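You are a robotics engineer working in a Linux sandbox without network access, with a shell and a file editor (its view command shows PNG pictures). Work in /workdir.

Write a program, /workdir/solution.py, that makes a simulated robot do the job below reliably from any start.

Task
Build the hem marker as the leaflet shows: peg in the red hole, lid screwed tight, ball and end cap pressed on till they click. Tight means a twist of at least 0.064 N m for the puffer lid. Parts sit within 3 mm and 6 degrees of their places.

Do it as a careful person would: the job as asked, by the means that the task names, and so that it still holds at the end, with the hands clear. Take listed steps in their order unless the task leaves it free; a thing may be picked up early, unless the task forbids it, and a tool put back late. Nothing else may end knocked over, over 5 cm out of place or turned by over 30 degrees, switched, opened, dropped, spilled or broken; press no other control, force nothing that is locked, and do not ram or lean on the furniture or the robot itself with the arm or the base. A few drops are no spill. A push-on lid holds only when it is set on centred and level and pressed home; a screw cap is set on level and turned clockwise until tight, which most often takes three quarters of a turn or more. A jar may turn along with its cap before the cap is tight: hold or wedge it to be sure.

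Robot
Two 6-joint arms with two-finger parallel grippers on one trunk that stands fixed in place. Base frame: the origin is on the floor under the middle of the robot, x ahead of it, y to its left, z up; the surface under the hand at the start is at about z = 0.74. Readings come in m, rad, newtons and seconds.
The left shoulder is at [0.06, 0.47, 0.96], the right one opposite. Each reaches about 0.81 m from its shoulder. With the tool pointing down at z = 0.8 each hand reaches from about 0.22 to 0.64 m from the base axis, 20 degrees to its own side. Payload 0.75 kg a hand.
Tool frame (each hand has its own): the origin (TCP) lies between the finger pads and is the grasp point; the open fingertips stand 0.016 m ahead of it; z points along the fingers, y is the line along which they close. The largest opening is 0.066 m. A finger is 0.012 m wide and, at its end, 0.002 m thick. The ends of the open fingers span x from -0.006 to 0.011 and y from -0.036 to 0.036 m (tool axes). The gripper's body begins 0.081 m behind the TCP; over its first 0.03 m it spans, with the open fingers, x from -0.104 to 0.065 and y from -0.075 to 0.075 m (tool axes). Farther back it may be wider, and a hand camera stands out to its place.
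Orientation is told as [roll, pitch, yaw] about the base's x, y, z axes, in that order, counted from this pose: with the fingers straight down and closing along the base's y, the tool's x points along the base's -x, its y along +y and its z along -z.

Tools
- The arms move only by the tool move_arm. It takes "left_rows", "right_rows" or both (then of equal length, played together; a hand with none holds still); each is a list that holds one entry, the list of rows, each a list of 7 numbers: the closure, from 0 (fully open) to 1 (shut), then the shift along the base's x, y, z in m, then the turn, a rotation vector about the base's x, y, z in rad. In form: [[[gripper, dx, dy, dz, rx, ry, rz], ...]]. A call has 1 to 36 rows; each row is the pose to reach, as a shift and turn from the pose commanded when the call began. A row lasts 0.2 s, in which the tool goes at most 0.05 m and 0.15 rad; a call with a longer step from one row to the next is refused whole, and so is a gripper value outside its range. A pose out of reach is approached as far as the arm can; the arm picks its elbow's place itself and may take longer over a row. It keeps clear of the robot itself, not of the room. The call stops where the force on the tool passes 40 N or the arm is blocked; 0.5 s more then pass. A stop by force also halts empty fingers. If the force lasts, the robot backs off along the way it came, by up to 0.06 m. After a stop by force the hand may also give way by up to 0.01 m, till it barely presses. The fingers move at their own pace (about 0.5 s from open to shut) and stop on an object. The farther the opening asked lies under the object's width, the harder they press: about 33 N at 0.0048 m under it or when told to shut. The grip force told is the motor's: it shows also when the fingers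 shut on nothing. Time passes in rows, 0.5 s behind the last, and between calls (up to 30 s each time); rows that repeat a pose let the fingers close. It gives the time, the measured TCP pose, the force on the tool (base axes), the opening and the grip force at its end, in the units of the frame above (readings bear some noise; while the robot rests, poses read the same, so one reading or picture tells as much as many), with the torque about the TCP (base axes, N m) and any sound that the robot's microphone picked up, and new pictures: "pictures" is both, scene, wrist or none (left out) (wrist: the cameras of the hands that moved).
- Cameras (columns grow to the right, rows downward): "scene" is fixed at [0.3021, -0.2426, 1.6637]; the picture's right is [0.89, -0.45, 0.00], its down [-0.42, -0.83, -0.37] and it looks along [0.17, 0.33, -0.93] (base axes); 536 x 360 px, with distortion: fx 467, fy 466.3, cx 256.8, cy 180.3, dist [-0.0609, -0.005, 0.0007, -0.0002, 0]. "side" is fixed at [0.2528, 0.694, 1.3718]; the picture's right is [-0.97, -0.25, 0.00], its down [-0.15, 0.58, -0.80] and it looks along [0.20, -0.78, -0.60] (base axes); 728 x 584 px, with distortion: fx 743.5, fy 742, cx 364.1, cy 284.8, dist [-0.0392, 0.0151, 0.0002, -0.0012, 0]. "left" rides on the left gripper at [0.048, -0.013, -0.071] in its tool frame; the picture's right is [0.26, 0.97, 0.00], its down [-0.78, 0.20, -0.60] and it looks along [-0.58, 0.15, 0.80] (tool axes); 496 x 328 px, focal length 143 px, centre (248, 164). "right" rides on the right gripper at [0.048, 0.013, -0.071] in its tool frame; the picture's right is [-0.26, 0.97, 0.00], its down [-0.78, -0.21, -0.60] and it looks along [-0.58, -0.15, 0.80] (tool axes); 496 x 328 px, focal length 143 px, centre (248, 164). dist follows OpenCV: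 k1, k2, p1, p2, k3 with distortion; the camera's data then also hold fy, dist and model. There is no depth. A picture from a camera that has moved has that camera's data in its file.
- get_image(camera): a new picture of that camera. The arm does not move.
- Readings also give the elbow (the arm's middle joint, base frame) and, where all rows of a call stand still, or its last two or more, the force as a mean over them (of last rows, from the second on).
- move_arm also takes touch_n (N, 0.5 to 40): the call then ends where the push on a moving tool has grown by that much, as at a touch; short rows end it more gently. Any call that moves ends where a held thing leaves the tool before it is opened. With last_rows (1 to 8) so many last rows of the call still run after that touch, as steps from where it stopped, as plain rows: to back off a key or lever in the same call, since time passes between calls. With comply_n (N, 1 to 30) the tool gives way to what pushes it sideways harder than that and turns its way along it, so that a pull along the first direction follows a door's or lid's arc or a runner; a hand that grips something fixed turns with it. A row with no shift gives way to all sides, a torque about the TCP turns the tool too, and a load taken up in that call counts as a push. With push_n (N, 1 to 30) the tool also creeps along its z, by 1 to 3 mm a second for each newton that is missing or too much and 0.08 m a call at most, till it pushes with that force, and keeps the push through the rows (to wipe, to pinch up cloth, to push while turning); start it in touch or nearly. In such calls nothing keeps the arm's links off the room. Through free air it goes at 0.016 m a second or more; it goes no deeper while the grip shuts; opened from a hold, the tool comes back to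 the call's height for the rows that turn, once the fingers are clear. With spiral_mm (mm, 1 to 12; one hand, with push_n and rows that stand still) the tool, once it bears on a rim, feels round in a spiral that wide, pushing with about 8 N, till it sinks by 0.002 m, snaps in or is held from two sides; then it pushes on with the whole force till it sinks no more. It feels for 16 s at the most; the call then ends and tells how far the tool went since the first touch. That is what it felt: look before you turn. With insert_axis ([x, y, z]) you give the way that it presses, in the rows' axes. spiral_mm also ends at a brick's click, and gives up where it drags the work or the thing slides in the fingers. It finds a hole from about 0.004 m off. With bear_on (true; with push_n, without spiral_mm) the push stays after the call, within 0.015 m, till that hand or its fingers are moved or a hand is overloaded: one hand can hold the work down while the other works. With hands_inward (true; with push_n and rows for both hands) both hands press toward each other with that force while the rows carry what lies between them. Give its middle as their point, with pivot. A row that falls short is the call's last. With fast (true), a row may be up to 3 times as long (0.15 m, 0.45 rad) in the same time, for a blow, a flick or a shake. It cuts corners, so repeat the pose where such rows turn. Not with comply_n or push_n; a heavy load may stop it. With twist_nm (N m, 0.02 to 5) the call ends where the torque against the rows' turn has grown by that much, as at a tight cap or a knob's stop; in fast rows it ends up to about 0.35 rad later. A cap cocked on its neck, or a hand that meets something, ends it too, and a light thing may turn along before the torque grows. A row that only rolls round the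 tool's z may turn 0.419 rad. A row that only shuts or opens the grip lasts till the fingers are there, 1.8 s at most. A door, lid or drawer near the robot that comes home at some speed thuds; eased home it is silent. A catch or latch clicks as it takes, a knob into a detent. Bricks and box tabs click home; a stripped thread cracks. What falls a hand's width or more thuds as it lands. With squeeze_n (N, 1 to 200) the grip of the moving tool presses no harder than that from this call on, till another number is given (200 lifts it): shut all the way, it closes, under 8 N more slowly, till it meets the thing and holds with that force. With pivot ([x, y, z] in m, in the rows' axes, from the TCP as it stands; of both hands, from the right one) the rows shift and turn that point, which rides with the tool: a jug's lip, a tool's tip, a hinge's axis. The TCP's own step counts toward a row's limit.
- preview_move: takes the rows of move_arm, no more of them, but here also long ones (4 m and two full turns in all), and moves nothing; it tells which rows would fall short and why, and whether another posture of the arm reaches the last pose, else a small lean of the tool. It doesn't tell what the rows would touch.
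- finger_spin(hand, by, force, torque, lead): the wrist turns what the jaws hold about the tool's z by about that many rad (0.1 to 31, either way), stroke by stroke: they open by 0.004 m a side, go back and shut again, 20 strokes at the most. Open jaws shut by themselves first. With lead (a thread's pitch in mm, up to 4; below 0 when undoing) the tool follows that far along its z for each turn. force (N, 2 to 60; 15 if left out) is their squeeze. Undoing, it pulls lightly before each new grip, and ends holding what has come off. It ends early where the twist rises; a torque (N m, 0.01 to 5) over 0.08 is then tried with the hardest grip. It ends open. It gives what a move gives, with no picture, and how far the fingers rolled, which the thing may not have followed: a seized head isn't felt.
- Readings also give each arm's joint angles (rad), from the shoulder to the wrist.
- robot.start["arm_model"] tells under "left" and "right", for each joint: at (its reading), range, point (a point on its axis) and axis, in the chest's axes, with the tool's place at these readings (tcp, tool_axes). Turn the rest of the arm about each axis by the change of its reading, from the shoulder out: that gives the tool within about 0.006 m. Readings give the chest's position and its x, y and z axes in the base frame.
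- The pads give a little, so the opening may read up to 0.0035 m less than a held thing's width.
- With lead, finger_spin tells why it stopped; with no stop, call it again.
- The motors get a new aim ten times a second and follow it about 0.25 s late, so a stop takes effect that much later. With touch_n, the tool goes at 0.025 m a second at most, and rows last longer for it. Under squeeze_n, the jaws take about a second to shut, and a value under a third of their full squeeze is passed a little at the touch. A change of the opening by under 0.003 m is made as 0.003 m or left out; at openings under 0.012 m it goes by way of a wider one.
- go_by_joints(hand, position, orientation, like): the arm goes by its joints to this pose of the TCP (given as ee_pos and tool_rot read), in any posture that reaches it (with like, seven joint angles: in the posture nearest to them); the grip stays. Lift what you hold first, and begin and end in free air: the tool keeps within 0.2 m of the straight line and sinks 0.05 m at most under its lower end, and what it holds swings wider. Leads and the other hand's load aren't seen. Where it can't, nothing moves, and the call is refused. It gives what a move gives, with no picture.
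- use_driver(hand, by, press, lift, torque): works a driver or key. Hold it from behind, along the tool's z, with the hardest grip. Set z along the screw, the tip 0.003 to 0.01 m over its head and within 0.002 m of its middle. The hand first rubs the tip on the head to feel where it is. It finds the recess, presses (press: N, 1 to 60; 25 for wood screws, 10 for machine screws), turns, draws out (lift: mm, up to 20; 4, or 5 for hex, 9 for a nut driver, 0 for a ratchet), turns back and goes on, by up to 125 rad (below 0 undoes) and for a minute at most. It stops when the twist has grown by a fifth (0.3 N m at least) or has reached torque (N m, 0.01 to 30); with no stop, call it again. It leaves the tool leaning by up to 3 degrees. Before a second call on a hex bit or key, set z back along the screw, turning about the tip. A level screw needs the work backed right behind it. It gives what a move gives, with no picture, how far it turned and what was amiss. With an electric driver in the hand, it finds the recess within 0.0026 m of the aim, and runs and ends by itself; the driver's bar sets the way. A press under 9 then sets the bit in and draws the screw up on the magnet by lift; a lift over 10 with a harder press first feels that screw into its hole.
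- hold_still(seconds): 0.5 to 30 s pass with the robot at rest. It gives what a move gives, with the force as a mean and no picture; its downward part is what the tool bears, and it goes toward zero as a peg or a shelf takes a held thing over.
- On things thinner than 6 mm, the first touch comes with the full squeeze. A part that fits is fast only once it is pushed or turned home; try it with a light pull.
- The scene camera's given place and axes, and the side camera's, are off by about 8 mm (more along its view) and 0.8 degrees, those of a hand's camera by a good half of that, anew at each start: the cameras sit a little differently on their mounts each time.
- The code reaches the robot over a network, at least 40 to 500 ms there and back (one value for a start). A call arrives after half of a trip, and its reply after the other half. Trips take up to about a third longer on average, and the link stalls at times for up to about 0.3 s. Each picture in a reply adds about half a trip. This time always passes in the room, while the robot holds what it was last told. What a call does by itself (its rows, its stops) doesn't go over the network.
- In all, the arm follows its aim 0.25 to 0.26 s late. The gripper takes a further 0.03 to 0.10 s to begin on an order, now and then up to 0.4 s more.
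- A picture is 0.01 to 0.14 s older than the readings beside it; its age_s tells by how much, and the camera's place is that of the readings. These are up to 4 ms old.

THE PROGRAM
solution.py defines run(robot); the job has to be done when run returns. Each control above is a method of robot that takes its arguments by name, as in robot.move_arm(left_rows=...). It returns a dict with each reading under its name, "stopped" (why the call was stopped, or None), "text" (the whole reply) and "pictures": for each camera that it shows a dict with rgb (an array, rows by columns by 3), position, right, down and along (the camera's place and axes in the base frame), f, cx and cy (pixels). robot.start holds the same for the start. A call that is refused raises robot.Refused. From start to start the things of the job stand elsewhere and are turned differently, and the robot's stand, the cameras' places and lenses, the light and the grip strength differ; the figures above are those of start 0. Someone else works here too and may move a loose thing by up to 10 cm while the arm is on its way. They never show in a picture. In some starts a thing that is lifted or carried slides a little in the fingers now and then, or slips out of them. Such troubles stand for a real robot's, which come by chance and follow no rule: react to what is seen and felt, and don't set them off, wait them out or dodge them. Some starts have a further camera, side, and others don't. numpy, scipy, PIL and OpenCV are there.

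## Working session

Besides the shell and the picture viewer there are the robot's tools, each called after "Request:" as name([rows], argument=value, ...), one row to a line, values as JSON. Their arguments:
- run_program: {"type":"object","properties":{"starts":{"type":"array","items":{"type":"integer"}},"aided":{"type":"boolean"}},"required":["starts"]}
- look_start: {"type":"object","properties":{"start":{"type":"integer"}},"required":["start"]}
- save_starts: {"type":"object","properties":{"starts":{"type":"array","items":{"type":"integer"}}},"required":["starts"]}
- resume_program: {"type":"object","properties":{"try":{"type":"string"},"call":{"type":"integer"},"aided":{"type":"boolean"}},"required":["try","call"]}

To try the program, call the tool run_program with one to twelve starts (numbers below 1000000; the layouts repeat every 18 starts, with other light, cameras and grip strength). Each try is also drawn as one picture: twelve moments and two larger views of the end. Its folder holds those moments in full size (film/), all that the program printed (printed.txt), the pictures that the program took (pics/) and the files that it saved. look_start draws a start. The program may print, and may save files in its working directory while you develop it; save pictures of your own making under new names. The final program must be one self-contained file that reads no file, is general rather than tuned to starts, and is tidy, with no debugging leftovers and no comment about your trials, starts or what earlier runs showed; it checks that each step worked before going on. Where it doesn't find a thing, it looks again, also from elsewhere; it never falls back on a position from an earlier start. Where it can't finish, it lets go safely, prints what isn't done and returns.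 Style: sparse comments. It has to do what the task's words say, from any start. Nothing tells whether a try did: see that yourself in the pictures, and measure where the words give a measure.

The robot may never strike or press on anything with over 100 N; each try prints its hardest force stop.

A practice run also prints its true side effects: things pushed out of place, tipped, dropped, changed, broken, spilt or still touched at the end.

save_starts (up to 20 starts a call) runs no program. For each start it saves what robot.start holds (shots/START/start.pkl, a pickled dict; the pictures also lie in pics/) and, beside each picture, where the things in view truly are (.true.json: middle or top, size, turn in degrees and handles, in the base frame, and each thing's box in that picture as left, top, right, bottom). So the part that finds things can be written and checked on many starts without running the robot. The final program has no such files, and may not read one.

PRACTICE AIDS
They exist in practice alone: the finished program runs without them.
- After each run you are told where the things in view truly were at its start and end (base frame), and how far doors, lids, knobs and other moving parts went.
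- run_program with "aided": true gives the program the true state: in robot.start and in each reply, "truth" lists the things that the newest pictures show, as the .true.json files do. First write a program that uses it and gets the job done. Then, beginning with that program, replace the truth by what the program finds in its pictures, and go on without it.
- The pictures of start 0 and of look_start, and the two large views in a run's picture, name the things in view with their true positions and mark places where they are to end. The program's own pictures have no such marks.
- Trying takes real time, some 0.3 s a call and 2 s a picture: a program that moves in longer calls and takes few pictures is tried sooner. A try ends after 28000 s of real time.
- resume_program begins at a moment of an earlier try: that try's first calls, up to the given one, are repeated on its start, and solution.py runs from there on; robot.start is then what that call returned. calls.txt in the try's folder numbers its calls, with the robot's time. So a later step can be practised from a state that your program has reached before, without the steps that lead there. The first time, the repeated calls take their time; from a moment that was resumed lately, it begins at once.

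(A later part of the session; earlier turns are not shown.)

```bash
cd /workdir; cat src/a_geometry.py src/b_shapes.py
```

```text
from contextlib import suppress

import cv2
import numpy as np
from scipy.ndimage import distance_transform_edt
from scipy.sparse.csgraph import dijkstra
from scipy.spatial import ConvexHull

cv2.setNumThreads(1)

MM = 1e-3
DEG = np.pi / 180
EX, EY, EZ = np.eye(3)
TABLE = 0.74


class Trouble(Exception):
    pass


# ---------------------------------------------------------------- geometry

def unit(v):
    return np.asarray(v, float) / np.linalg.norm(v)


def norm(v):
    return np.linalg.norm(v, axis=-1)


def ramp(x, lo, hi):
    return np.clip((x - lo) / (hi - lo), 0, 1)


def skew(v):
    return np.array([[0, -v[2], v[1]], [v[2], 0, -v[0]], [-v[1], v[0], 0]])


def turn(v):
    return cv2.Rodrigues(np.asarray(v, float))[0]


def rotvec(R):
    v = np.array([R[2, 1] - R[1, 2], R[0, 2] - R[2, 0], R[1, 0] - R[0, 1]]) / 2
    s, c = np.linalg.norm(v), (R[0, 0] + R[1, 1] + R[2, 2] - 1) / 2
    if c < -0.999:
        return cv2.Rodrigues(np.ascontiguousarray(R))[0].ravel()
    return v * (np.arctan2(s, c) / s) if s > 1e-9 else v


def frame(p=(0, 0, 0), R=None):
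    T = np.eye(4)
    T[:3, 3] = p
    if R is not None:
        T[:3, :3] = R
    return T


def about(axis, angle):
    """Poses that turn by each angle about a coordinate axis."""
    angle = np.asarray(angle, float)
    T = np.zeros(angle.shape + (4, 4))
    i, j = (axis + 1) % 3, (axis + 2) % 3
    T[..., axis, axis] = T[..., 3, 3] = 1
    T[..., i, i] = T[..., j, j] = np.cos(angle)
    T[..., j, i] = np.sin(angle)
    T[..., i, j] = -T[..., j, i]
    return T


def at(x, y, z):
    return frame(np.array([x, y, z]) * MM)


def inv(T):
    return frame(-T[:3, :3].T @ T[:3, 3], T[:3, :3].T)


def apply(T, X):
    return np.asarray(X) @ T[:3, :3].T + T[:3, 3]


def nudge(T, xi):
    return T @ frame(xi[:3], turn(xi[3:]))


def gap(A, B):
    D = inv(A) @ B
    return np.r_[D[:3, 3], rotvec(D[:3, :3])]


def offset(A, B):
    """The shift and turn from A to B in the base's axes."""
    return np.r_[B[:3, 3] - A[:3, 3], rotvec(B[:3, :3] @ A[:3, :3].T)]


def blend(A, B, t):
    return nudge(A, gap(A, B) * t)


def shifted(T, d):
    T = np.array(T)
    T[..., :3, 3] += d
    return T


def turned(T, v, pivot):
    R = turn(v)
    return frame(pivot - R @ pivot, R) @ T


def heading(v):
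    return np.arctan2(v[1], v[0])


def wrap(a):
    return (a + np.pi) % (2 * np.pi) - np.pi


def swing(a, b):
    """The smallest rotation that takes direction a to direction b."""
    n = np.cross(a, b)
    s = np.linalg.norm(n)
    if s < 1e-9:
        return np.eye(3) if a @ b > 0 else turn(np.pi * unit(np.cross(a, np.roll(a, 1) + (0.1, 0.2, 0.3))))
    return turn(n / s * np.arctan2(s, a @ b))


class Solid:
    """A convex piece of a shape."""

    def __init__(self, points, colour, creases=True, outlined=True):
        self.points, self.colour = np.asarray(points, float), colour
        hull = ConvexHull(self.points)
        normals = hull.equations[:, :3]
        self.planes = hull.equations[np.unique(hull.equations.round(6) + 0.0, axis=0, return_index=True)[1]]
        face, k = np.nonzero(hull.neighbors > np.arange(len(normals))[:, None])
        n1, n2 = normals[face], normals[hull.neighbors[face, k]]
        bend = (n1 * n2).sum(1)
        keep = (bend < 0.9999) & outlined
        self.ends = np.c_[hull.simplices[face, (k + 1) % 3], hull.simplices[face, (k + 2) % 3]][keep]
        self.n1, self.n2, self.sharp = n1[keep], n2[keep], (bend[keep] < 0.6) & creases
        self.centre = (self.points.min(0) + self.points.max(0)) / 2
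        self.radius, self.volume = norm(self.points - self.centre).max(), hull.volume

    def edges(self, eye):
        """Vertex pairs of the edges that face the eye, and which of them are outline."""
        to_eye = eye - self.points[self.ends[:, 0]]
        f1, f2 = (self.n1 * to_eye).sum(1) > 0, (self.n2 * to_eye).sum(1) > 0
        use = (f1 != f2) | (self.sharp & f1)
        return self.ends[use], (f1 != f2)[use]

    def hides(self, eye, X, grow):
        """Which of the points X lie behind or in this solid, seen from the eye."""
        ray = X - eye
        t = np.clip(ray @ (self.centre - eye) / (ray * ray).sum(1), 0, 1)
        near = np.linalg.norm(eye + ray * t[:, None] - self.centre, axis=1) < self.radius + 2 * max(grow, 0)
        if near.any():
            room = grow - self.planes[:, :3] @ eye - self.planes[:, 3]
            rate = ray[near] @ self.planes[:, :3].T
            cross = room / np.where(np.abs(rate) < 1e-12, 1e-12, rate)
            enter = np.where(rate < 0, cross, 0).max(1)
            near[near] = enter < np.where(rate >= 0, cross, 1).min(1).clip(max=1)
        return near

    def distance(self, X):
        return (X @ self.planes[:, :3].T + self.planes[:, 3]).max(1)


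class Mark:
    """A closed line on a flat face: a label's border or the rim of a hole."""

    def __init__(self, points, normal, colour=None):
        self.points, self.normal, self.colour = np.asarray(points, float), np.asarray(normal, float), colour
        self.centre = self.points.mean(0)
        self.radius = norm(self.points - self.centre).max()
        n = np.arange(len(self.points))
        self.ends = np.c_[n, np.roll(n, -1)]

    def edges(self, eye):
        facing = self.normal @ unit(eye - self.centre) > 0.25
        ends = self.ends if facing else self.ends[:0]
        return ends, np.full(len(ends), self.colour is not None)


class Bulk:
    """The distance field of a shape, for keeping clear of it."""

    def __init__(self, shape, cell=1.5 * MM, pad=24 * MM):
        self.shape, self.cell, self.pad = shape, cell, pad
        solids = [piece for piece in shape if isinstance(piece, Solid)]
        self.corners = np.vstack([solid.points for solid in solids])
        self.centre = (self.corners.min(0) + self.corners.max(0)) / 2
        self.radius = norm(self.corners - self.centre).max()
        self.origin = self.corners.min(0) - pad
        inside = np.zeros(np.ceil((np.ptp(self.corners, axis=0) + 2 * pad) / cell).astype(int) + 1, bool)
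        for solid in solids:
            lo, hi = self.cells(solid.points.min(0)), self.cells(solid.points.max(0)) + 1
            for layer in np.mgrid[tuple(map(slice, lo, hi))].reshape(3, hi[0] - lo[0], -1).transpose(1, 2, 0):
                inside[tuple(layer.T)] |= solid.distance(self.origin + layer * cell) < cell / 4
        self.field = ((distance_transform_edt(~inside) - distance_transform_edt(inside) + inside - 0.25) * cell).astype(np.float32)

    def cells(self, X):
        return ((X - self.origin) / self.cell + 0.5).astype(int)

    def distance(self, X):
        return self.field.take(np.ravel_multi_index(self.cells(X).T, self.field.shape, mode='clip'))

    def skin(self, spacing):
        points = np.vstack([self.corners, self.origin + np.argwhere(np.abs(self.field) < self.cell / 2) * self.cell])
        points = points[self.distance(points) > -self.cell]
        return points[np.unique(np.floor(points / spacing), axis=0, return_index=True)[1]]


def hull(points, colour='black', **options):
    return Solid(np.array(points) * MM, colour, **options)


def box(x, y, z, colour='black', **options):
    return hull([(a, b, c) for a in x for b in y for c in z], colour, **options)


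def circle(r, z, n=24):
    a = (np.arange(n) + 0.5) * 2 * np.pi / n
    r = r * (1 + (np.pi / n) ** 2 / 3)
    return np.c_[r * np.cos(a), r * np.sin(a), np.full(n, z)] * MM


def lathe(profile, colour, n=24, **options):
    return Solid(np.vstack([circle(r, z, n) for r, z in profile]), colour, **options)


def oblong(x, y, z, colour=None):
    return Mark(np.array([(x[0], y[0], z), (x[1], y[0], z), (x[1], y[1], z), (x[0], y[1], z)]) * MM, EZ, colour)


def both(v, mid=0.0):
    return mid - v, mid + v


# ---------------------------------------------------------------- shapes (mm)

class Kind:
    """A part: its shape, the ways to hold it and the ways it can lie."""

    def __init__(self, colour, shape, holds=(), round_=False, cell=1.6 * MM, slants=(0,)):
        self.colour, self.shape, self.round, self.slants = colour, shape, round_, np.array(slants) * DEG
        self.bulk = Bulk(shape, cell, 20 * MM + 3 * cell)
        self.skin = self.bulk.skin(5 * cell)
        solids = [piece for piece in shape if isinstance(piece, Solid)]
        self.weight_centre = np.average([s.centre for s in solids], axis=0, weights=[s.volume for s in solids])
        self.rests = self.resting_poses()
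        self.grasps = [g for hold in holds for g in self.grasps_of(*hold)]

    def resting_poses(self):
        planes = Solid(self.bulk.corners, None).planes
        height = -planes[:, :3] @ self.weight_centre - planes[:, 3]
        under = self.weight_centre + planes[:, :3] * height[:, None]
        downs = []
        for n in planes[(under @ planes[:, :3].T + planes[:, 3]).max(1) < 1e-6, :3]:
            n = np.array([np.hypot(*n[:2]), 0, n[2]]) if self.round else n
            if all(n @ known < 0.99 for known in downs):
                downs.append(n)
        return [self.laid(frame(R=swing(n, -EZ))) for n in sorted(downs, key=lambda n: n[2])]

    def rest(self, up):
        return max(self.rests, key=lambda T: T[2, :3] @ up)

    def laid(self, T):
        """The pose T moved up or down until the part touches the table."""
        return shifted(T, EZ * (TABLE - apply(T, self.bulk.corners)[:, 2].min()))

    def steadiness(self, T):
        """The slope on which it would tip over, lying like T."""
        X = apply(T, self.bulk.corners) - apply(T, self.weight_centre)
        feet = X[X[:, 2] < X[:, 2].min() + 0.1 * MM]
        return (feet @ circle(1 / MM, 0).T).max(0).min() / -feet[0, 2]

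    def alike(self, T, count=18):
        """The poses that look like T and may differ in how the part can be taken from the table."""
        if not self.round:
            return T[None]
        if abs(T[2, 2]) > 0.95:
            return T @ about(2, np.arange(count) * 2 * np.pi / count)
        return T @ about(2, heading(T[2]) + np.r_[self.slants, self.slants + np.pi])

    def grasps_of(self, point, across, width, cost=0.0, fits=True):
        point, y, width = np.array(point) * MM, unit(across), width * MM
        for lean in np.arange(0, 181 if self.round else 360, 12) * DEG:
            z = turn(y * lean) @ unit(y * y[2] - EZ)
            for roll in (1, -1):
                for depth in (12, 7):
                    T = frame(point, np.c_[np.cross(y, z) * roll, y * roll, z]) @ at(-3, 0, -depth)
                    shut, wide = (self.bulk.distance(apply(T, hand_points(w))).min() for w in (width, width + 12 * MM))
                    if shut > -1.6 * MM and wide > 2.5 * MM:
                        yield Grasp(T, width, point, cost + 0.04 * (depth - 7), fits)


class Grasp:
    def __init__(self, T, width, point, cost, fits):
        self.T, self.width, self.point, self.cost, self.fits = T, width, point, cost, fits


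def finger_shape(side):
    def face(*points):
        return [(x, (17 - z) * 0.1, z) for x, z in points]

    def piece(points):
        return hull(np.array(points) * (1, side, 1), creases=False)

    knuckle = [(17 + 9.6 * np.cos(a), -50.1 + 9.6 * np.sin(a)) for a in np.arange(16) * np.pi / 8]
    return [piece(face((-1.9, 16.2), (7.8, 16), (-20.6, -55.6), (-26.8, -53.9))
                  + [(-1.9, 2.4, 16.2), (-20.6, 27, -55.6), (-26.8, 27, -53.9), (-12.3, 23.4, -34.7), (-20, 23.4, -34.7)]),
            piece(face((8, 16.2), (-1.9, 16.2), (10.5, -43.7), (18.7, -36.8))
                  + [(8, 2.4, 16.2), (-1.9, 2.4, 16.2), (18.7, 25.6, -36.8), (10.5, 25.6, -43.7)]),
            piece(face(*knuckle) + [(x, 27, z) for x, z in knuckle]),
            piece([(x, y, z) for x in (-19.2, 18.9) for y in (8, 27) for z in (-55.6, -82)])]


def screw_holes(side):
    ring = circle(1.1, 0, 12)[:, [0, 2, 1]]
    return [Mark((ring + np.array([x, 7.95, -62.2]) * MM) * (1, side, 1), -side * EY, 'void') for x in (-12.2, 0, 12.1)]


def palm_shape():
    return [hull([(x, y * w, z) for x in both(23) for y in (-1, 1) for w, z in ((75, -81), (75, -100), (36, -135))]),
            box(both(24), both(30), (-165, -110)), box(both(28), both(28), (-225, -160)),
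            hull([(x, y, z) for y in both(24) for x, z in ((-106, -117), (-93, -93), (-50, -116), (-63, -141))]),
            box((-60, -20), both(14), (-140, -118)), box((44, 65), both(23), (-90, -68)),
            hull([(x, y * w, z) for y in (-1, 1) for x, w, z in ((50, 17, -76), (50, 17, -86), (18, 4, -90), (18, 4, -100))])]


def hand_points(width):
    return np.vstack([PALM_SKIN, FINGER_SKIN + EY * width / 2, (FINGER_SKIN + EY * width / 2) * (1, -1, 1)])


FINGERS = {side: Bulk(finger_shape(side)) for side in (1, -1)}
PALM = Bulk(palm_shape(), 4 * MM, 40 * MM)
FOREARM = Bulk([box((-40, 320), both(35), both(35))], 7 * MM, 50 * MM)
UPPER_ARM = [box((0, 340), both(45), both(65))]
PALM_SKIN, FOREARM_SKIN = PALM.skin(20 * MM), FOREARM.skin(45 * MM)
FINGER_SKIN = np.vstack([[p for p in FINGERS[1].skin(4 * MM) if p[2] > -2 * MM],
                         [p for p in FINGERS[1].skin(11 * MM) if p[2] <= -2 * MM]])
HAND_MARGIN = np.clip(-0.1 * hand_points(0)[:, 2], 0, 10 * MM)


def make_kinds():
    def hole(r, z, colour=None):
        return Mark(circle(r, 0, 16)[:, [0, 2, 1]] + np.array([0, -5.8, z]) * MM, -EY, colour)

    plate = [(x * (50.2 + 14.8 * np.cos(a)), y * (30.2 + 14.8 * np.sin(a)), z)
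             for x in (-1, 1) for y in (-1, 1) for a in np.linspace(0, np.pi / 2, 5) for z in (0, 4.2)]
    bulb = [(20.3 * np.sin(a), 31.2 - 21.4 * np.cos(a)) for a in np.linspace(0.15, np.pi - 0.15, 16)]
    return {
        'leaflet': Kind('white', [
            hull([(x, y, z) for y in both(210) for x, z in ((0, 3.5), (5, 0), (193, 262), (188, 265))], 'white'),
            hull([(x, y, z) for y in both(195) for x, z in ((10, 0), (193, 0), (193, 255))], 'white', outlined=False)], cell=6 * MM),
        'foot': Kind('navy', [
            hull(plate, 'navy'), box(both(60.2), both(40.2), (3.2, 14.1), 'navy'), box(both(14.9, -20), both(11), (14.1, 39), 'navy'),
            oblong(both(10, -20), both(6), 39), oblong(both(25.2, 28), both(8.2, -22), 14.1, 'wood')],
            [((-20, 0, 27), EX, 30), ((-20, 0, 27), EY, 22)], cell=2 * MM),
        'rest': Kind('wood', [
            box(both(18), both(60), (0, 3), 'wood'), box(both(18), (-55, -43), (3, 14), 'wood'), box(both(18), (43, 55), (3, 14), 'wood')], cell=2 * MM),
        'rule': Kind('wood', [
            box(both(9.9), both(5.8), (0, 190.3), 'wood'), lathe([(2.8, 189), (2.8, 198)], 'brass', 12),
            hole(2.6, 49.1), hole(2.6, 74.1), hole(2.6, 99.1), hole(5.75, 74.1, 'red')],
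            [((0, 0, 95), EX, 20), ((0, 0, 80), EX, 20, 0.2), ((0, 0, 110), EX, 20, 0.3), ((0, 0, 95), EY, 12, 0.3)]),
        'peg': Kind('red', [
            lathe([(7.7, 0), (7.7, 12)], 'red'), lathe([(4, 11), (4, 18.1)], 'steel', 16),
            lathe([(2.4, 17), (2.4, 40.8), (1.4, 42.3)], 'steel', 12, creases=False)],
            [((0, 0, 8.5), EY, 15.6)], True),
        'slider': Kind('black', [
            box(both(13.7), both(9.6), (0, 41.4)), box(both(18.2, 58.1), both(18.2), (0, 19.3)), box((12.7, 41), both(5), (0.2, 15)),
            oblong(both(10.2), both(6.15), 41.4), oblong(both(15.3, 58.1), both(15.3), 19.3)],
            [((4, 0, 26), EY, 19.2), ((0, 0, 30), EX, 27.4, 0.2), ((52, 0, 11), EY, 36.4, 0.6)]),
        'puffer': Kind('white', [
            box(both(14.8), both(14.8), (0, 34.4), 'white'), lathe([(10.9, 33.4), (10.9, 43.4)], 'white'), Mark(circle(8.2, 43.4), EZ),
            hull([(x, s * y, z) for x, y in ((14.3, 3.3), (35.9, 10.8)) for s in (-1, 1) for z in (25.5, 30.1)], 'brass')],
            [((0, 0, 29), EY, 29.6)] + [((0, 0, 42), (1, y, 0), 21.8, 1.0) for y in (0, 1, -1)]),
        'cartridge': Kind('sky', [lathe([(5.9, 0), (7.15, 2), (7.15, 40.8), (5.3, 43.4)], 'sky', creases=False)],
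            [((0, 0, 38), EY, 14.3), ((0, 0, 22), EY, 14.3, 0.2, False)], True),
        'lid': Kind('black', [lathe([(15, 0), (15, 18.3)], 'black', 32), lathe([(3.1, 17), (3.1, 28)], 'brass', 12, creases=False)],
            [((0, 0, 12.5), EY, 30)], True),
        'ball': Kind('orange', [
            lathe(bulb, 'orange', 32, creases=False), lathe([(8.55, 1), (8.55, 14)], 'orange', creases=False),
            lathe([(9.3, 0), (9.3, 3.4)], 'orange', creases=False)],
            [((0, 0, 31), (0, 1, z), 41, 1.2 * abs(z)) for z in (0, 0.8, -0.8)], True, slants=(0, 20, -20, 38, -38)),
        'cap': Kind('brass', [lathe([(10.7, 0), (10.7, 11.9), (7, 13.7), (3, 14.6)], 'brass', creases=False)],
            [((0, 0, 8.5), EY, 21.4)], True)}
```

```bash
cd /workdir; cat src/c_vision.py src/d_kinematics.py
```

```text
# ---------------------------------------------------------------- pictures

TABLE_RGB = np.array([105., 121., 109.])


def sample(image, uv):
    flat = np.asarray(uv, np.float32).reshape(-1, 2)
    pad = 256 - len(flat) % 256
    grid = np.vstack([flat, np.zeros((pad, 2), np.float32)]).reshape(-1, 256, 2)
    out = cv2.remap(image, grid, None, cv2.INTER_LINEAR, borderMode=cv2.BORDER_REPLICATE)
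    return out.reshape((-1,) + image.shape[2:])[:len(flat)].reshape(np.shape(uv)[:-1] + image.shape[2:])


def camera_pose(picture):
    u, _, vt = np.linalg.svd(np.array([picture[k] for k in ('right', 'down', 'along')], float).T)
    return frame(picture['position'], u @ vt)


class Body:
    """A shape that rides on a node; one that is not fitted only hides others."""

    def __init__(self, shape, node, local=np.eye(4), fitted=True, grow=0.3 * MM):
        self.shape, self.node, self.local, self.fitted, self.grow = shape, node, local, fitted, grow

    def world(self):
        return self.node.world() @ self.local


class Sight:
    """How bodies should show in a camera."""

    def __init__(self, picture, camera, bodies):
        self.f = np.array([picture['f'], picture.get('fy', picture['f'])], float)
        self.c = np.array([picture['cx'], picture['cy']], float) - 0.5
        self.camera, self.bodies, self.size = camera, bodies, np.array(np.shape(picture['rgb'])[1::-1])

    def pixels(self, Xc):
        return Xc[..., :2] / np.maximum(Xc[..., 2:], 1e-4) * self.f + self.c

    def project(self, X):
        return self.pixels(apply(inv(self.camera.world()), X))

    def inside(self, uv, border=3):
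        return ((uv > border) & (uv < self.size - 1 - border)).all(-1)

    def unexplained(self):
        """1 where no known body covers the picture."""
        mask, to_camera = np.ones(self.size[::-1], np.uint8), inv(self.camera.world())
        for body in self.bodies:
            for piece in body.shape:
                Xc = apply(to_camera @ body.world(), piece.points)
                if Xc[:, 2].min() > 0.01:
                    cv2.fillConvexPoly(mask, cv2.convexHull(self.pixels(Xc).round().astype(np.int32)), 0)
        return cv2.erode(mask, np.ones((3, 3)))

    def outlines(self, mover=None, only=None):
        """The visible outlines of all fitted bodies, or of those that a given node moves in the picture."""
        eye, screens = self.camera.world()[:3, 3], []
        for body in self.bodies:
            T = body.world()
            screens += [(body, piece, inv(T), apply(T, piece.centre) - eye) for piece in body.shape if isinstance(piece, Solid)]
        rays, radii = np.array([s[3] for s in screens]), np.array([s[1].radius + 2 * s[0].grow for s in screens])
        found = []
        for body in self.bodies:
            if not body.fitted or only and body.node not in only or mover and body.node.rides_on(mover) == self.camera.rides_on(mover):
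                continue
            outline = Outline(self, body.shape, body.world(), body)
            if outline.weight.sum() >= 4:
                X = apply(body.world(), outline.X)
                middle = X.mean(0) - eye
                apart = np.arccos(np.clip(rays @ unit(middle) / norm(rays), -1, 1))
                near = (apart < half_angle(radii, rays) + half_angle(norm(X - X.mean(0)).max(), middle))
                seen = np.ones(len(X), bool)
                for k in np.nonzero(near & (norm(rays) - radii < norm(X - eye).max()))[0]:
                    owner, piece, N, _ = screens[k]
                    hidden = piece.hides(apply(N, eye), apply(N, X), -0.1 * MM if owner is body else owner.grow)
                    seen &= ~hidden | (owner is body and outline.piece == body.shape.index(piece))
                outline.keep(seen)
            if outline.weight.sum() >= 4:
                found.append(outline)
        return found


class View(Sight):
    """A picture, undistorted and balanced on the green table."""

    def __init__(self, picture, camera, bodies, table):
        super().__init__(picture, camera, bodies)
        rgb = np.asarray(picture['rgb'])[..., :3].astype(np.float32)
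        if picture.get('dist') is not None:
            K = np.array([[self.f[0], 0, self.c[0]], [0, self.f[1], self.c[1]], [0, 0, 1]])
            rgb = cv2.undistort(rgb, K, np.asarray(picture['dist'], float))
        Xc = apply(inv(camera.world()), table)
        uv = self.pixels(Xc)
        u, v = uv[self.inside(uv) & (Xc[:, 2] > 0.03)].astype(int).T
        bare = rgb[v, u][self.unexplained()[v, u] > 0]
        if len(bare) > 150:
            camera.gain = (TABLE_RGB / np.median(bare + 1, axis=0)).astype(np.float32)
        self.rgb, self.glare = rgb * camera.gain, ramp(rgb[..., :2].min(2), 225, 248)
        soft = cv2.GaussianBlur(self.rgb, (0, 0), 0.6) + 8
        self.light = np.log(soft.sum(2) / np.float32(TABLE_RGB.sum() + 24))
        self.red, self.blue = np.log(soft[..., 0] / soft[..., 1]), np.log(soft[..., 2] / soft[..., 1])
        self.maps = {}
        sums = cv2.blur(cv2.blur(np.dstack([self.like('table') * self.light, self.like('table')]), (31, 31)), (31, 31))
        self.light -= sums[..., 0] / (sums[..., 1] + 0.03)

    def like(self, colour):
        """How well each pixel fits a colour, from 0 to 1."""
        if colour not in self.maps:
            l, a, b = self.light, self.red, self.blue
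            self.maps[colour] = {
                'table': lambda: ramp(np.hypot(a + 0.14, b + 0.11), 0.14, 0.08) * ramp(l, -1.1, -0.8),
                'navy': lambda: ramp(b, 0.0, 0.16) * ramp(a, -0.04, -0.14),
                'sky': lambda: ramp(b, 0.04, 0.24) * ramp(a, -0.22, -0.34) * ramp(l, -0.65, -0.35),
                'wood': lambda: ramp(a, -0.04, 0.12) * ramp(a, 0.55, 0.4) * ramp(b, -0.12, -0.3),
                'brass': lambda: np.maximum(ramp(a, -0.06, 0.1) * ramp(a, 0.6, 0.45) * ramp(b, -0.15, -0.45), 0.7 * self.glare),
                'red': lambda: ramp(a, 0.05, 0.45) * ramp(b + 0.5 * a, -0.2, 0.0),
                'orange': lambda: ramp(a, 0.15, 0.55) * ramp(b, 0.0, -0.18),
                'white': lambda: np.maximum(ramp(np.hypot(a, b) - 0.25 * l.clip(0.1), 0.11, 0.03) * ramp(l, -0.5, -0.15), 0.7 * self.glare),
                'steel': lambda: ramp(np.hypot(a, b), 0.14, 0.06),
                'void': lambda: ramp(cv2.medianBlur((l * 60 + 160).clip(0, 255).astype(np.uint8), 21) / 60 - 160 / 60 - l, 0.08, 0.4),
                'black': lambda: ramp(l, -0.15, -0.45) * ramp(np.hypot(a, b) + 0.1 * l, 0.13, 0.06),
            }[colour]().astype(np.float32)
        return self.maps[colour]


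def half_angle(radius, ray):
    return np.where(radius < norm(ray), np.arcsin(np.minimum(radius / norm(ray), 1)), np.pi)


class Outline:
    """Points along the edges of a shape as a view should show them, and where they are found."""

    def __init__(self, view, shape, T, body=None, spacing=2.0):
        self.view, self.shape, self.body = view, shape, body
        M = inv(view.camera.world()) @ T
        eye, edges = inv(M)[:3, 3], []
        for k, piece in enumerate(shape):
            ends, rim = piece.edges(eye)
            edges.append(np.c_[piece.points[ends].reshape(-1, 6), np.tile([*piece.centre, k], (len(rim), 1)), rim])
        edges = np.vstack(edges)
        a, b = apply(M, edges[:, :3]), apply(M, edges[:, 3:6])
        length = norm(view.pixels(a) - view.pixels(b))
        count = np.where(np.maximum(a[:, 2], b[:, 2]) > 0.01, np.clip(np.round(length / spacing), 1, 70), 0).astype(int)
        i = np.repeat(np.arange(len(edges)), count)
        t = (np.arange(len(i)) - np.repeat(np.cumsum(count) - count, count) + 0.5) / count[i]
        self.along = edges[i, 3:6] - edges[i, :3]
        self.X = edges[i, :3] + self.along * t[:, None]
        self.inward, self.piece, self.rim = edges[i, 6:9] - self.X, edges[i, 9].astype(int), edges[i, 10] > 0
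        self.weight = np.minimum(length[i] / count[i] / spacing, 1)
        self.place(T)
        self.target, self.trust, self.noise = self.uv, np.zeros(len(i)), 1.0
        self.keep((self.depth > 0.015) & view.inside(self.uv))

    def keep(self, which):
        for name in ('X', 'along', 'inward', 'piece', 'rim', 'weight', 'uv', 'depth', 'normal', 'target', 'trust'):
            setattr(self, name, getattr(self, name)[which])

    def place(self, T):
        M = inv(self.view.camera.world()) @ T
        Xc = apply(M, np.array([self.X, self.X + self.along * 1e-3, self.X + self.inward * 1e-3]))
        self.uv, along, inward = self.view.pixels(Xc)
        normal = (along - self.uv)[:, ::-1] * (1, -1) / (norm(along - self.uv)[:, None] + 1e-12)
        self.normal = normal * np.where((normal * (inward - self.uv)).sum(1) > 0, -1, 1)[:, None]
        self.depth = Xc[0, :, 2]

    def contrast(self, uv, reach=1.4, which=slice(None)):
        """At places uv (points by candidates by 2): how much more of its colour lies inside than outside."""
        out = np.zeros(uv.shape[:2], np.float32)
        colours, rim = np.array([str(piece.colour) for piece in self.shape])[self.piece[which]], self.rim[which]
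        for colour in set(colours[rim]):
            i = rim & (colours == colour)
            step, like = self.normal[which][i, None] * reach, self.view.like(colour)
            out[i] = sample(like, uv[i] - step) - sample(like, uv[i] + step)
        return out

    def sparse(self, most=120):
        pick = np.nonzero(self.rim)[0]
        return pick[::len(pick) // most + 1]

    def slide(self, radius):
        """Finds the shift of the whole outline in the picture that fits its colours best."""
        pick, step = self.sparse(), max(1.0, radius / 12)
        self.trust, self.noise = np.zeros(len(self.X)), 2 + step
        if self.weight[pick].sum() < 3:
            return 0.0
        g = np.arange(-np.ceil(radius / step), np.ceil(radius / step) + 0.1) * step
        shifts = np.stack(np.meshgrid(g, g), -1).reshape(-1, 2)
        fit = self.weight[pick] @ self.contrast(self.uv[pick, None] + shifts, 1.0 + 0.6 * step, pick) / self.weight[pick].sum()
        best = np.argmax(fit * (1 - 0.15 * (shifts ** 2).sum(1) / radius ** 2))
        self.target = self.uv + shifts[best]
        self.trust[pick] = self.weight[pick] * ramp(fit[best], 0.08, 0.25)
        return float(fit[best])

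    def snap(self, radius):
        """Finds for each point the nearest fitting edge in the picture."""
        s = np.arange(-radius - 1, radius + 1.01, 0.5)
        line = self.uv[:, None] + self.normal[:, None] * s[:, None]
        side = self.normal[:, None, ::-1] * (0.7, -0.7)
        rgb = (sample(self.view.rgb, line + side) + sample(self.view.rgb, line - side)) / 2
        slope = norm(rgb[:, 2:] - rgb[:, :-2])
        before, mid, after = slope[:, :-2], slope[:, 1:-1], slope[:, 2:]
        s = s[2:-2]
        strength = ramp(mid / (rgb[:, 2:-2].mean(2) + 25), 0.03, 0.22) * (mid >= before) * (mid > after)
        match = np.where(self.rim[:, None], 0.35 + 0.65 * ramp(self.contrast(line[:, 2:-2]), -0.05, 0.45), 0.7)
        worth = np.sqrt(strength) * match
        i, k = np.arange(len(line)), np.argmax(worth * np.exp(-0.7 * (s / radius) ** 2), axis=1)
        bend = np.minimum(before + after - 2 * mid, -1e-6)[i, k]
        self.target = self.uv + self.normal * (s[k] + 0.25 * np.clip((before - after)[i, k] / bend, -2, 2))[:, None]
        self.trust, self.noise = self.weight * worth[i, k], 0.7

    def misses(self):
        """The misses along the normals in pixels, and their change with a twist of the body about its origin."""
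        view, C, T = self.view, self.view.camera.world(), self.body.world()
        Xc = apply(inv(C) @ T, self.X)
        g = self.normal * view.f / Xc[:, 2:]
        g = np.c_[g, -(g * Xc[:, :2]).sum(1) / Xc[:, 2]] @ C[:3, :3].T
        return ((view.pixels(Xc) - self.target) * self.normal).sum(1), np.c_[g, np.cross(self.X @ T[:3, :3].T, g)]

    def twist(self):
        origin = self.body.world()[:3, 3]
        return self.body.node.twist(origin) - self.view.camera.twist(origin)

    def doubt(self, cover):
        """By how many pixels the outline may be off."""
        J, G = self.misses()[1], self.twist()
        return np.sqrt(((J @ (G @ cover @ G.T)) * J).sum(1).max())

    def evidence(self, tolerance):
        """What the targets tell of the twist, allowing that the outline is a little swollen or displaced."""
        miss, J = self.misses()
        w = self.trust / (1 + (miss / tolerance) ** 2) ** 2 / self.noise ** 2 / (1 + self.trust.sum() / 200)
        slack = np.hypot(0.2 * self.noise, 0.1 * MM * self.view.f[0] / self.depth.mean())
        J = np.c_[J, self.rim * 1.5, self.normal]
        H, e = J.T @ (J * w[:, None]), J.T @ (w * miss)
        K = H[:6, 6:] @ np.linalg.inv(H[6:, 6:] + np.eye(3) / slack ** 2)
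        return H[:6, :6] - K @ H[6:, :6], e[:6] - K @ e[6:]

    def quality(self):
        """The share of the outline that lies on an edge of the picture."""
        hit = (np.abs(self.misses()[0]) < 0.9) & (self.trust > 0.25 * self.weight)
        share = self.weight * np.where(self.rim, 1, 0.3)
        return float(share @ hit / share.sum())


# ---------------------------------------------------------------- kinematics

JOINTS = [0, 1, 3, 4, 5, 6]
JOINT_AXES = (2, 1, 1, 0, 1, 0)
DOWN = np.diag([-1., 1., -1.])
FLANGE = frame(R=np.array([[0., 0, 1], [0, 1, 0], [-1, 0, 0]]))


def read_pose(reply, side):
    roll, pitch, yaw = reply[side + '_tool_rot']
    return frame(reply[side + '_ee_pos'], (about(2, yaw) @ about(1, pitch) @ about(0, roll))[:3, :3] @ DOWN)


class Kinematics:
    """An arm as its motors report it. Angles: azimuth, shoulder, elbow, forearm roll, wrist bend, hand roll."""

    def __init__(self, start, side):
        model, chest = start['arm_model'][side], np.round(start['chest position'], 2)
        point = np.array(model['point'])[JOINTS] + chest
        tool = frame(np.array(model['tcp']) + chest, np.array(model['tool_axes']).T)
        self.shoulder = point[1]
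        self.upper, self.fore, self.hand = np.linalg.norm(np.diff([*point[[1, 2, 4]], tool[:3, 3]], axis=0), axis=1)
        at = np.array(model['at'])[JOINTS]
        q = self.solve(tool)[0]
        if at[4] < 0:
            q = self.flipped(q)
        self.sign = np.sign((self.axes(self.links(q)) * np.array(model['axis'])[JOINTS]).sum(1))
        self.zero = wrap(q - self.sign * at)
        self.limits = np.sort(self.zero + self.sign * np.array(model['range'])[JOINTS].T, axis=0)

    @staticmethod
    def flipped(q):
        return np.r_[q[:3], wrap(q[3] + np.pi), -q[4], wrap(q[5] + np.pi)]

    def links(self, q):
        """The frames of the six links and of the tool."""
        q = np.asarray(q, float)
        T, out = frame(self.shoulder), []
        for k, length in enumerate((0, 0, self.upper, 0, self.fore, 0)):
            T = T @ frame((length, 0, 0)) @ about(JOINT_AXES[k], q[..., k])
            out.append(T)
        return np.stack(out + [T @ frame((self.hand, 0, 0)) @ FLANGE], -3)

    def tool(self, q):
        return self.links(q)[..., 6, :, :]

    @staticmethod
    def axes(links):
        return links[range(6), :3, JOINT_AXES]

    def jacobian(self, q):
        links = self.links(q)
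        axes = self.axes(links)
        return np.vstack([np.cross(axes, links[6, :3, 3] - links[:6, :3, 3]).T, axes.T])

    def solve(self, T):
        """Angles for tool poses, elbow up and wrist bent forward, and the wrist's distance from the shoulder."""
        d = T[..., :3, 3] - self.hand * T[..., :3, 2] - self.shoulder
        a, b, r = self.upper, self.fore, np.linalg.norm(d, axis=-1)
        azimuth = np.arctan2(d[..., 1], d[..., 0])
        shoulder = -np.arcsin(d[..., 2] / r) - np.arccos(np.clip((a * a + r * r - b * b) / (2 * a * r), -1, 1))
        elbow = np.arccos(np.clip((r * r - a * a - b * b) / (2 * a * b), -1, 1))
        M = about(1, -shoulder - elbow) @ about(2, -azimuth) @ T @ FLANGE.T
        return np.stack([azimuth, shoulder, elbow, np.arctan2(M[..., 1, 0], -M[..., 2, 0]),
                         np.arccos(np.clip(M[..., 0, 0], -1, 1)), np.arctan2(M[..., 0, 1], M[..., 0, 2])], -1), r

    def read(self, reply, side):
        """The angles that agree best with the joint readings and the tool pose reading."""
        q = self.zero + self.sign * np.array(reply[side + '_joint angles'])[JOINTS]
        weight = 1 / np.array([0.12 * MM] * 3 + [0.9e-3] * 3)
        J = self.jacobian(q) * weight[:, None]
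        miss = offset(self.tool(q), read_pose(reply, side)) * weight
        return q + np.linalg.solve(J.T @ J + np.eye(6) / 0.6e-3 ** 2, J.T @ miss)

    def load(self, q):
        """Roughly the torques that the arm's weight puts on its joints."""
        links = self.links(q)
        axes, torque = self.axes(links), np.zeros(6)
        for k, mass, at in ((1, 0.8, (0.2, 0, 0)), (2, 0.73, (0.19, 0, 0)), (4, 0.11, (0.03, 0, 0)), (6, 0.7, (-0.01, 0, -0.1))):
            n = min(k + 1, 6)
            torque[:n] += (axes[:n] * np.cross(apply(links[k], at) - links[:n, :3, 3], -9.81 * mass * EZ)).sum(1)
        return torque
```

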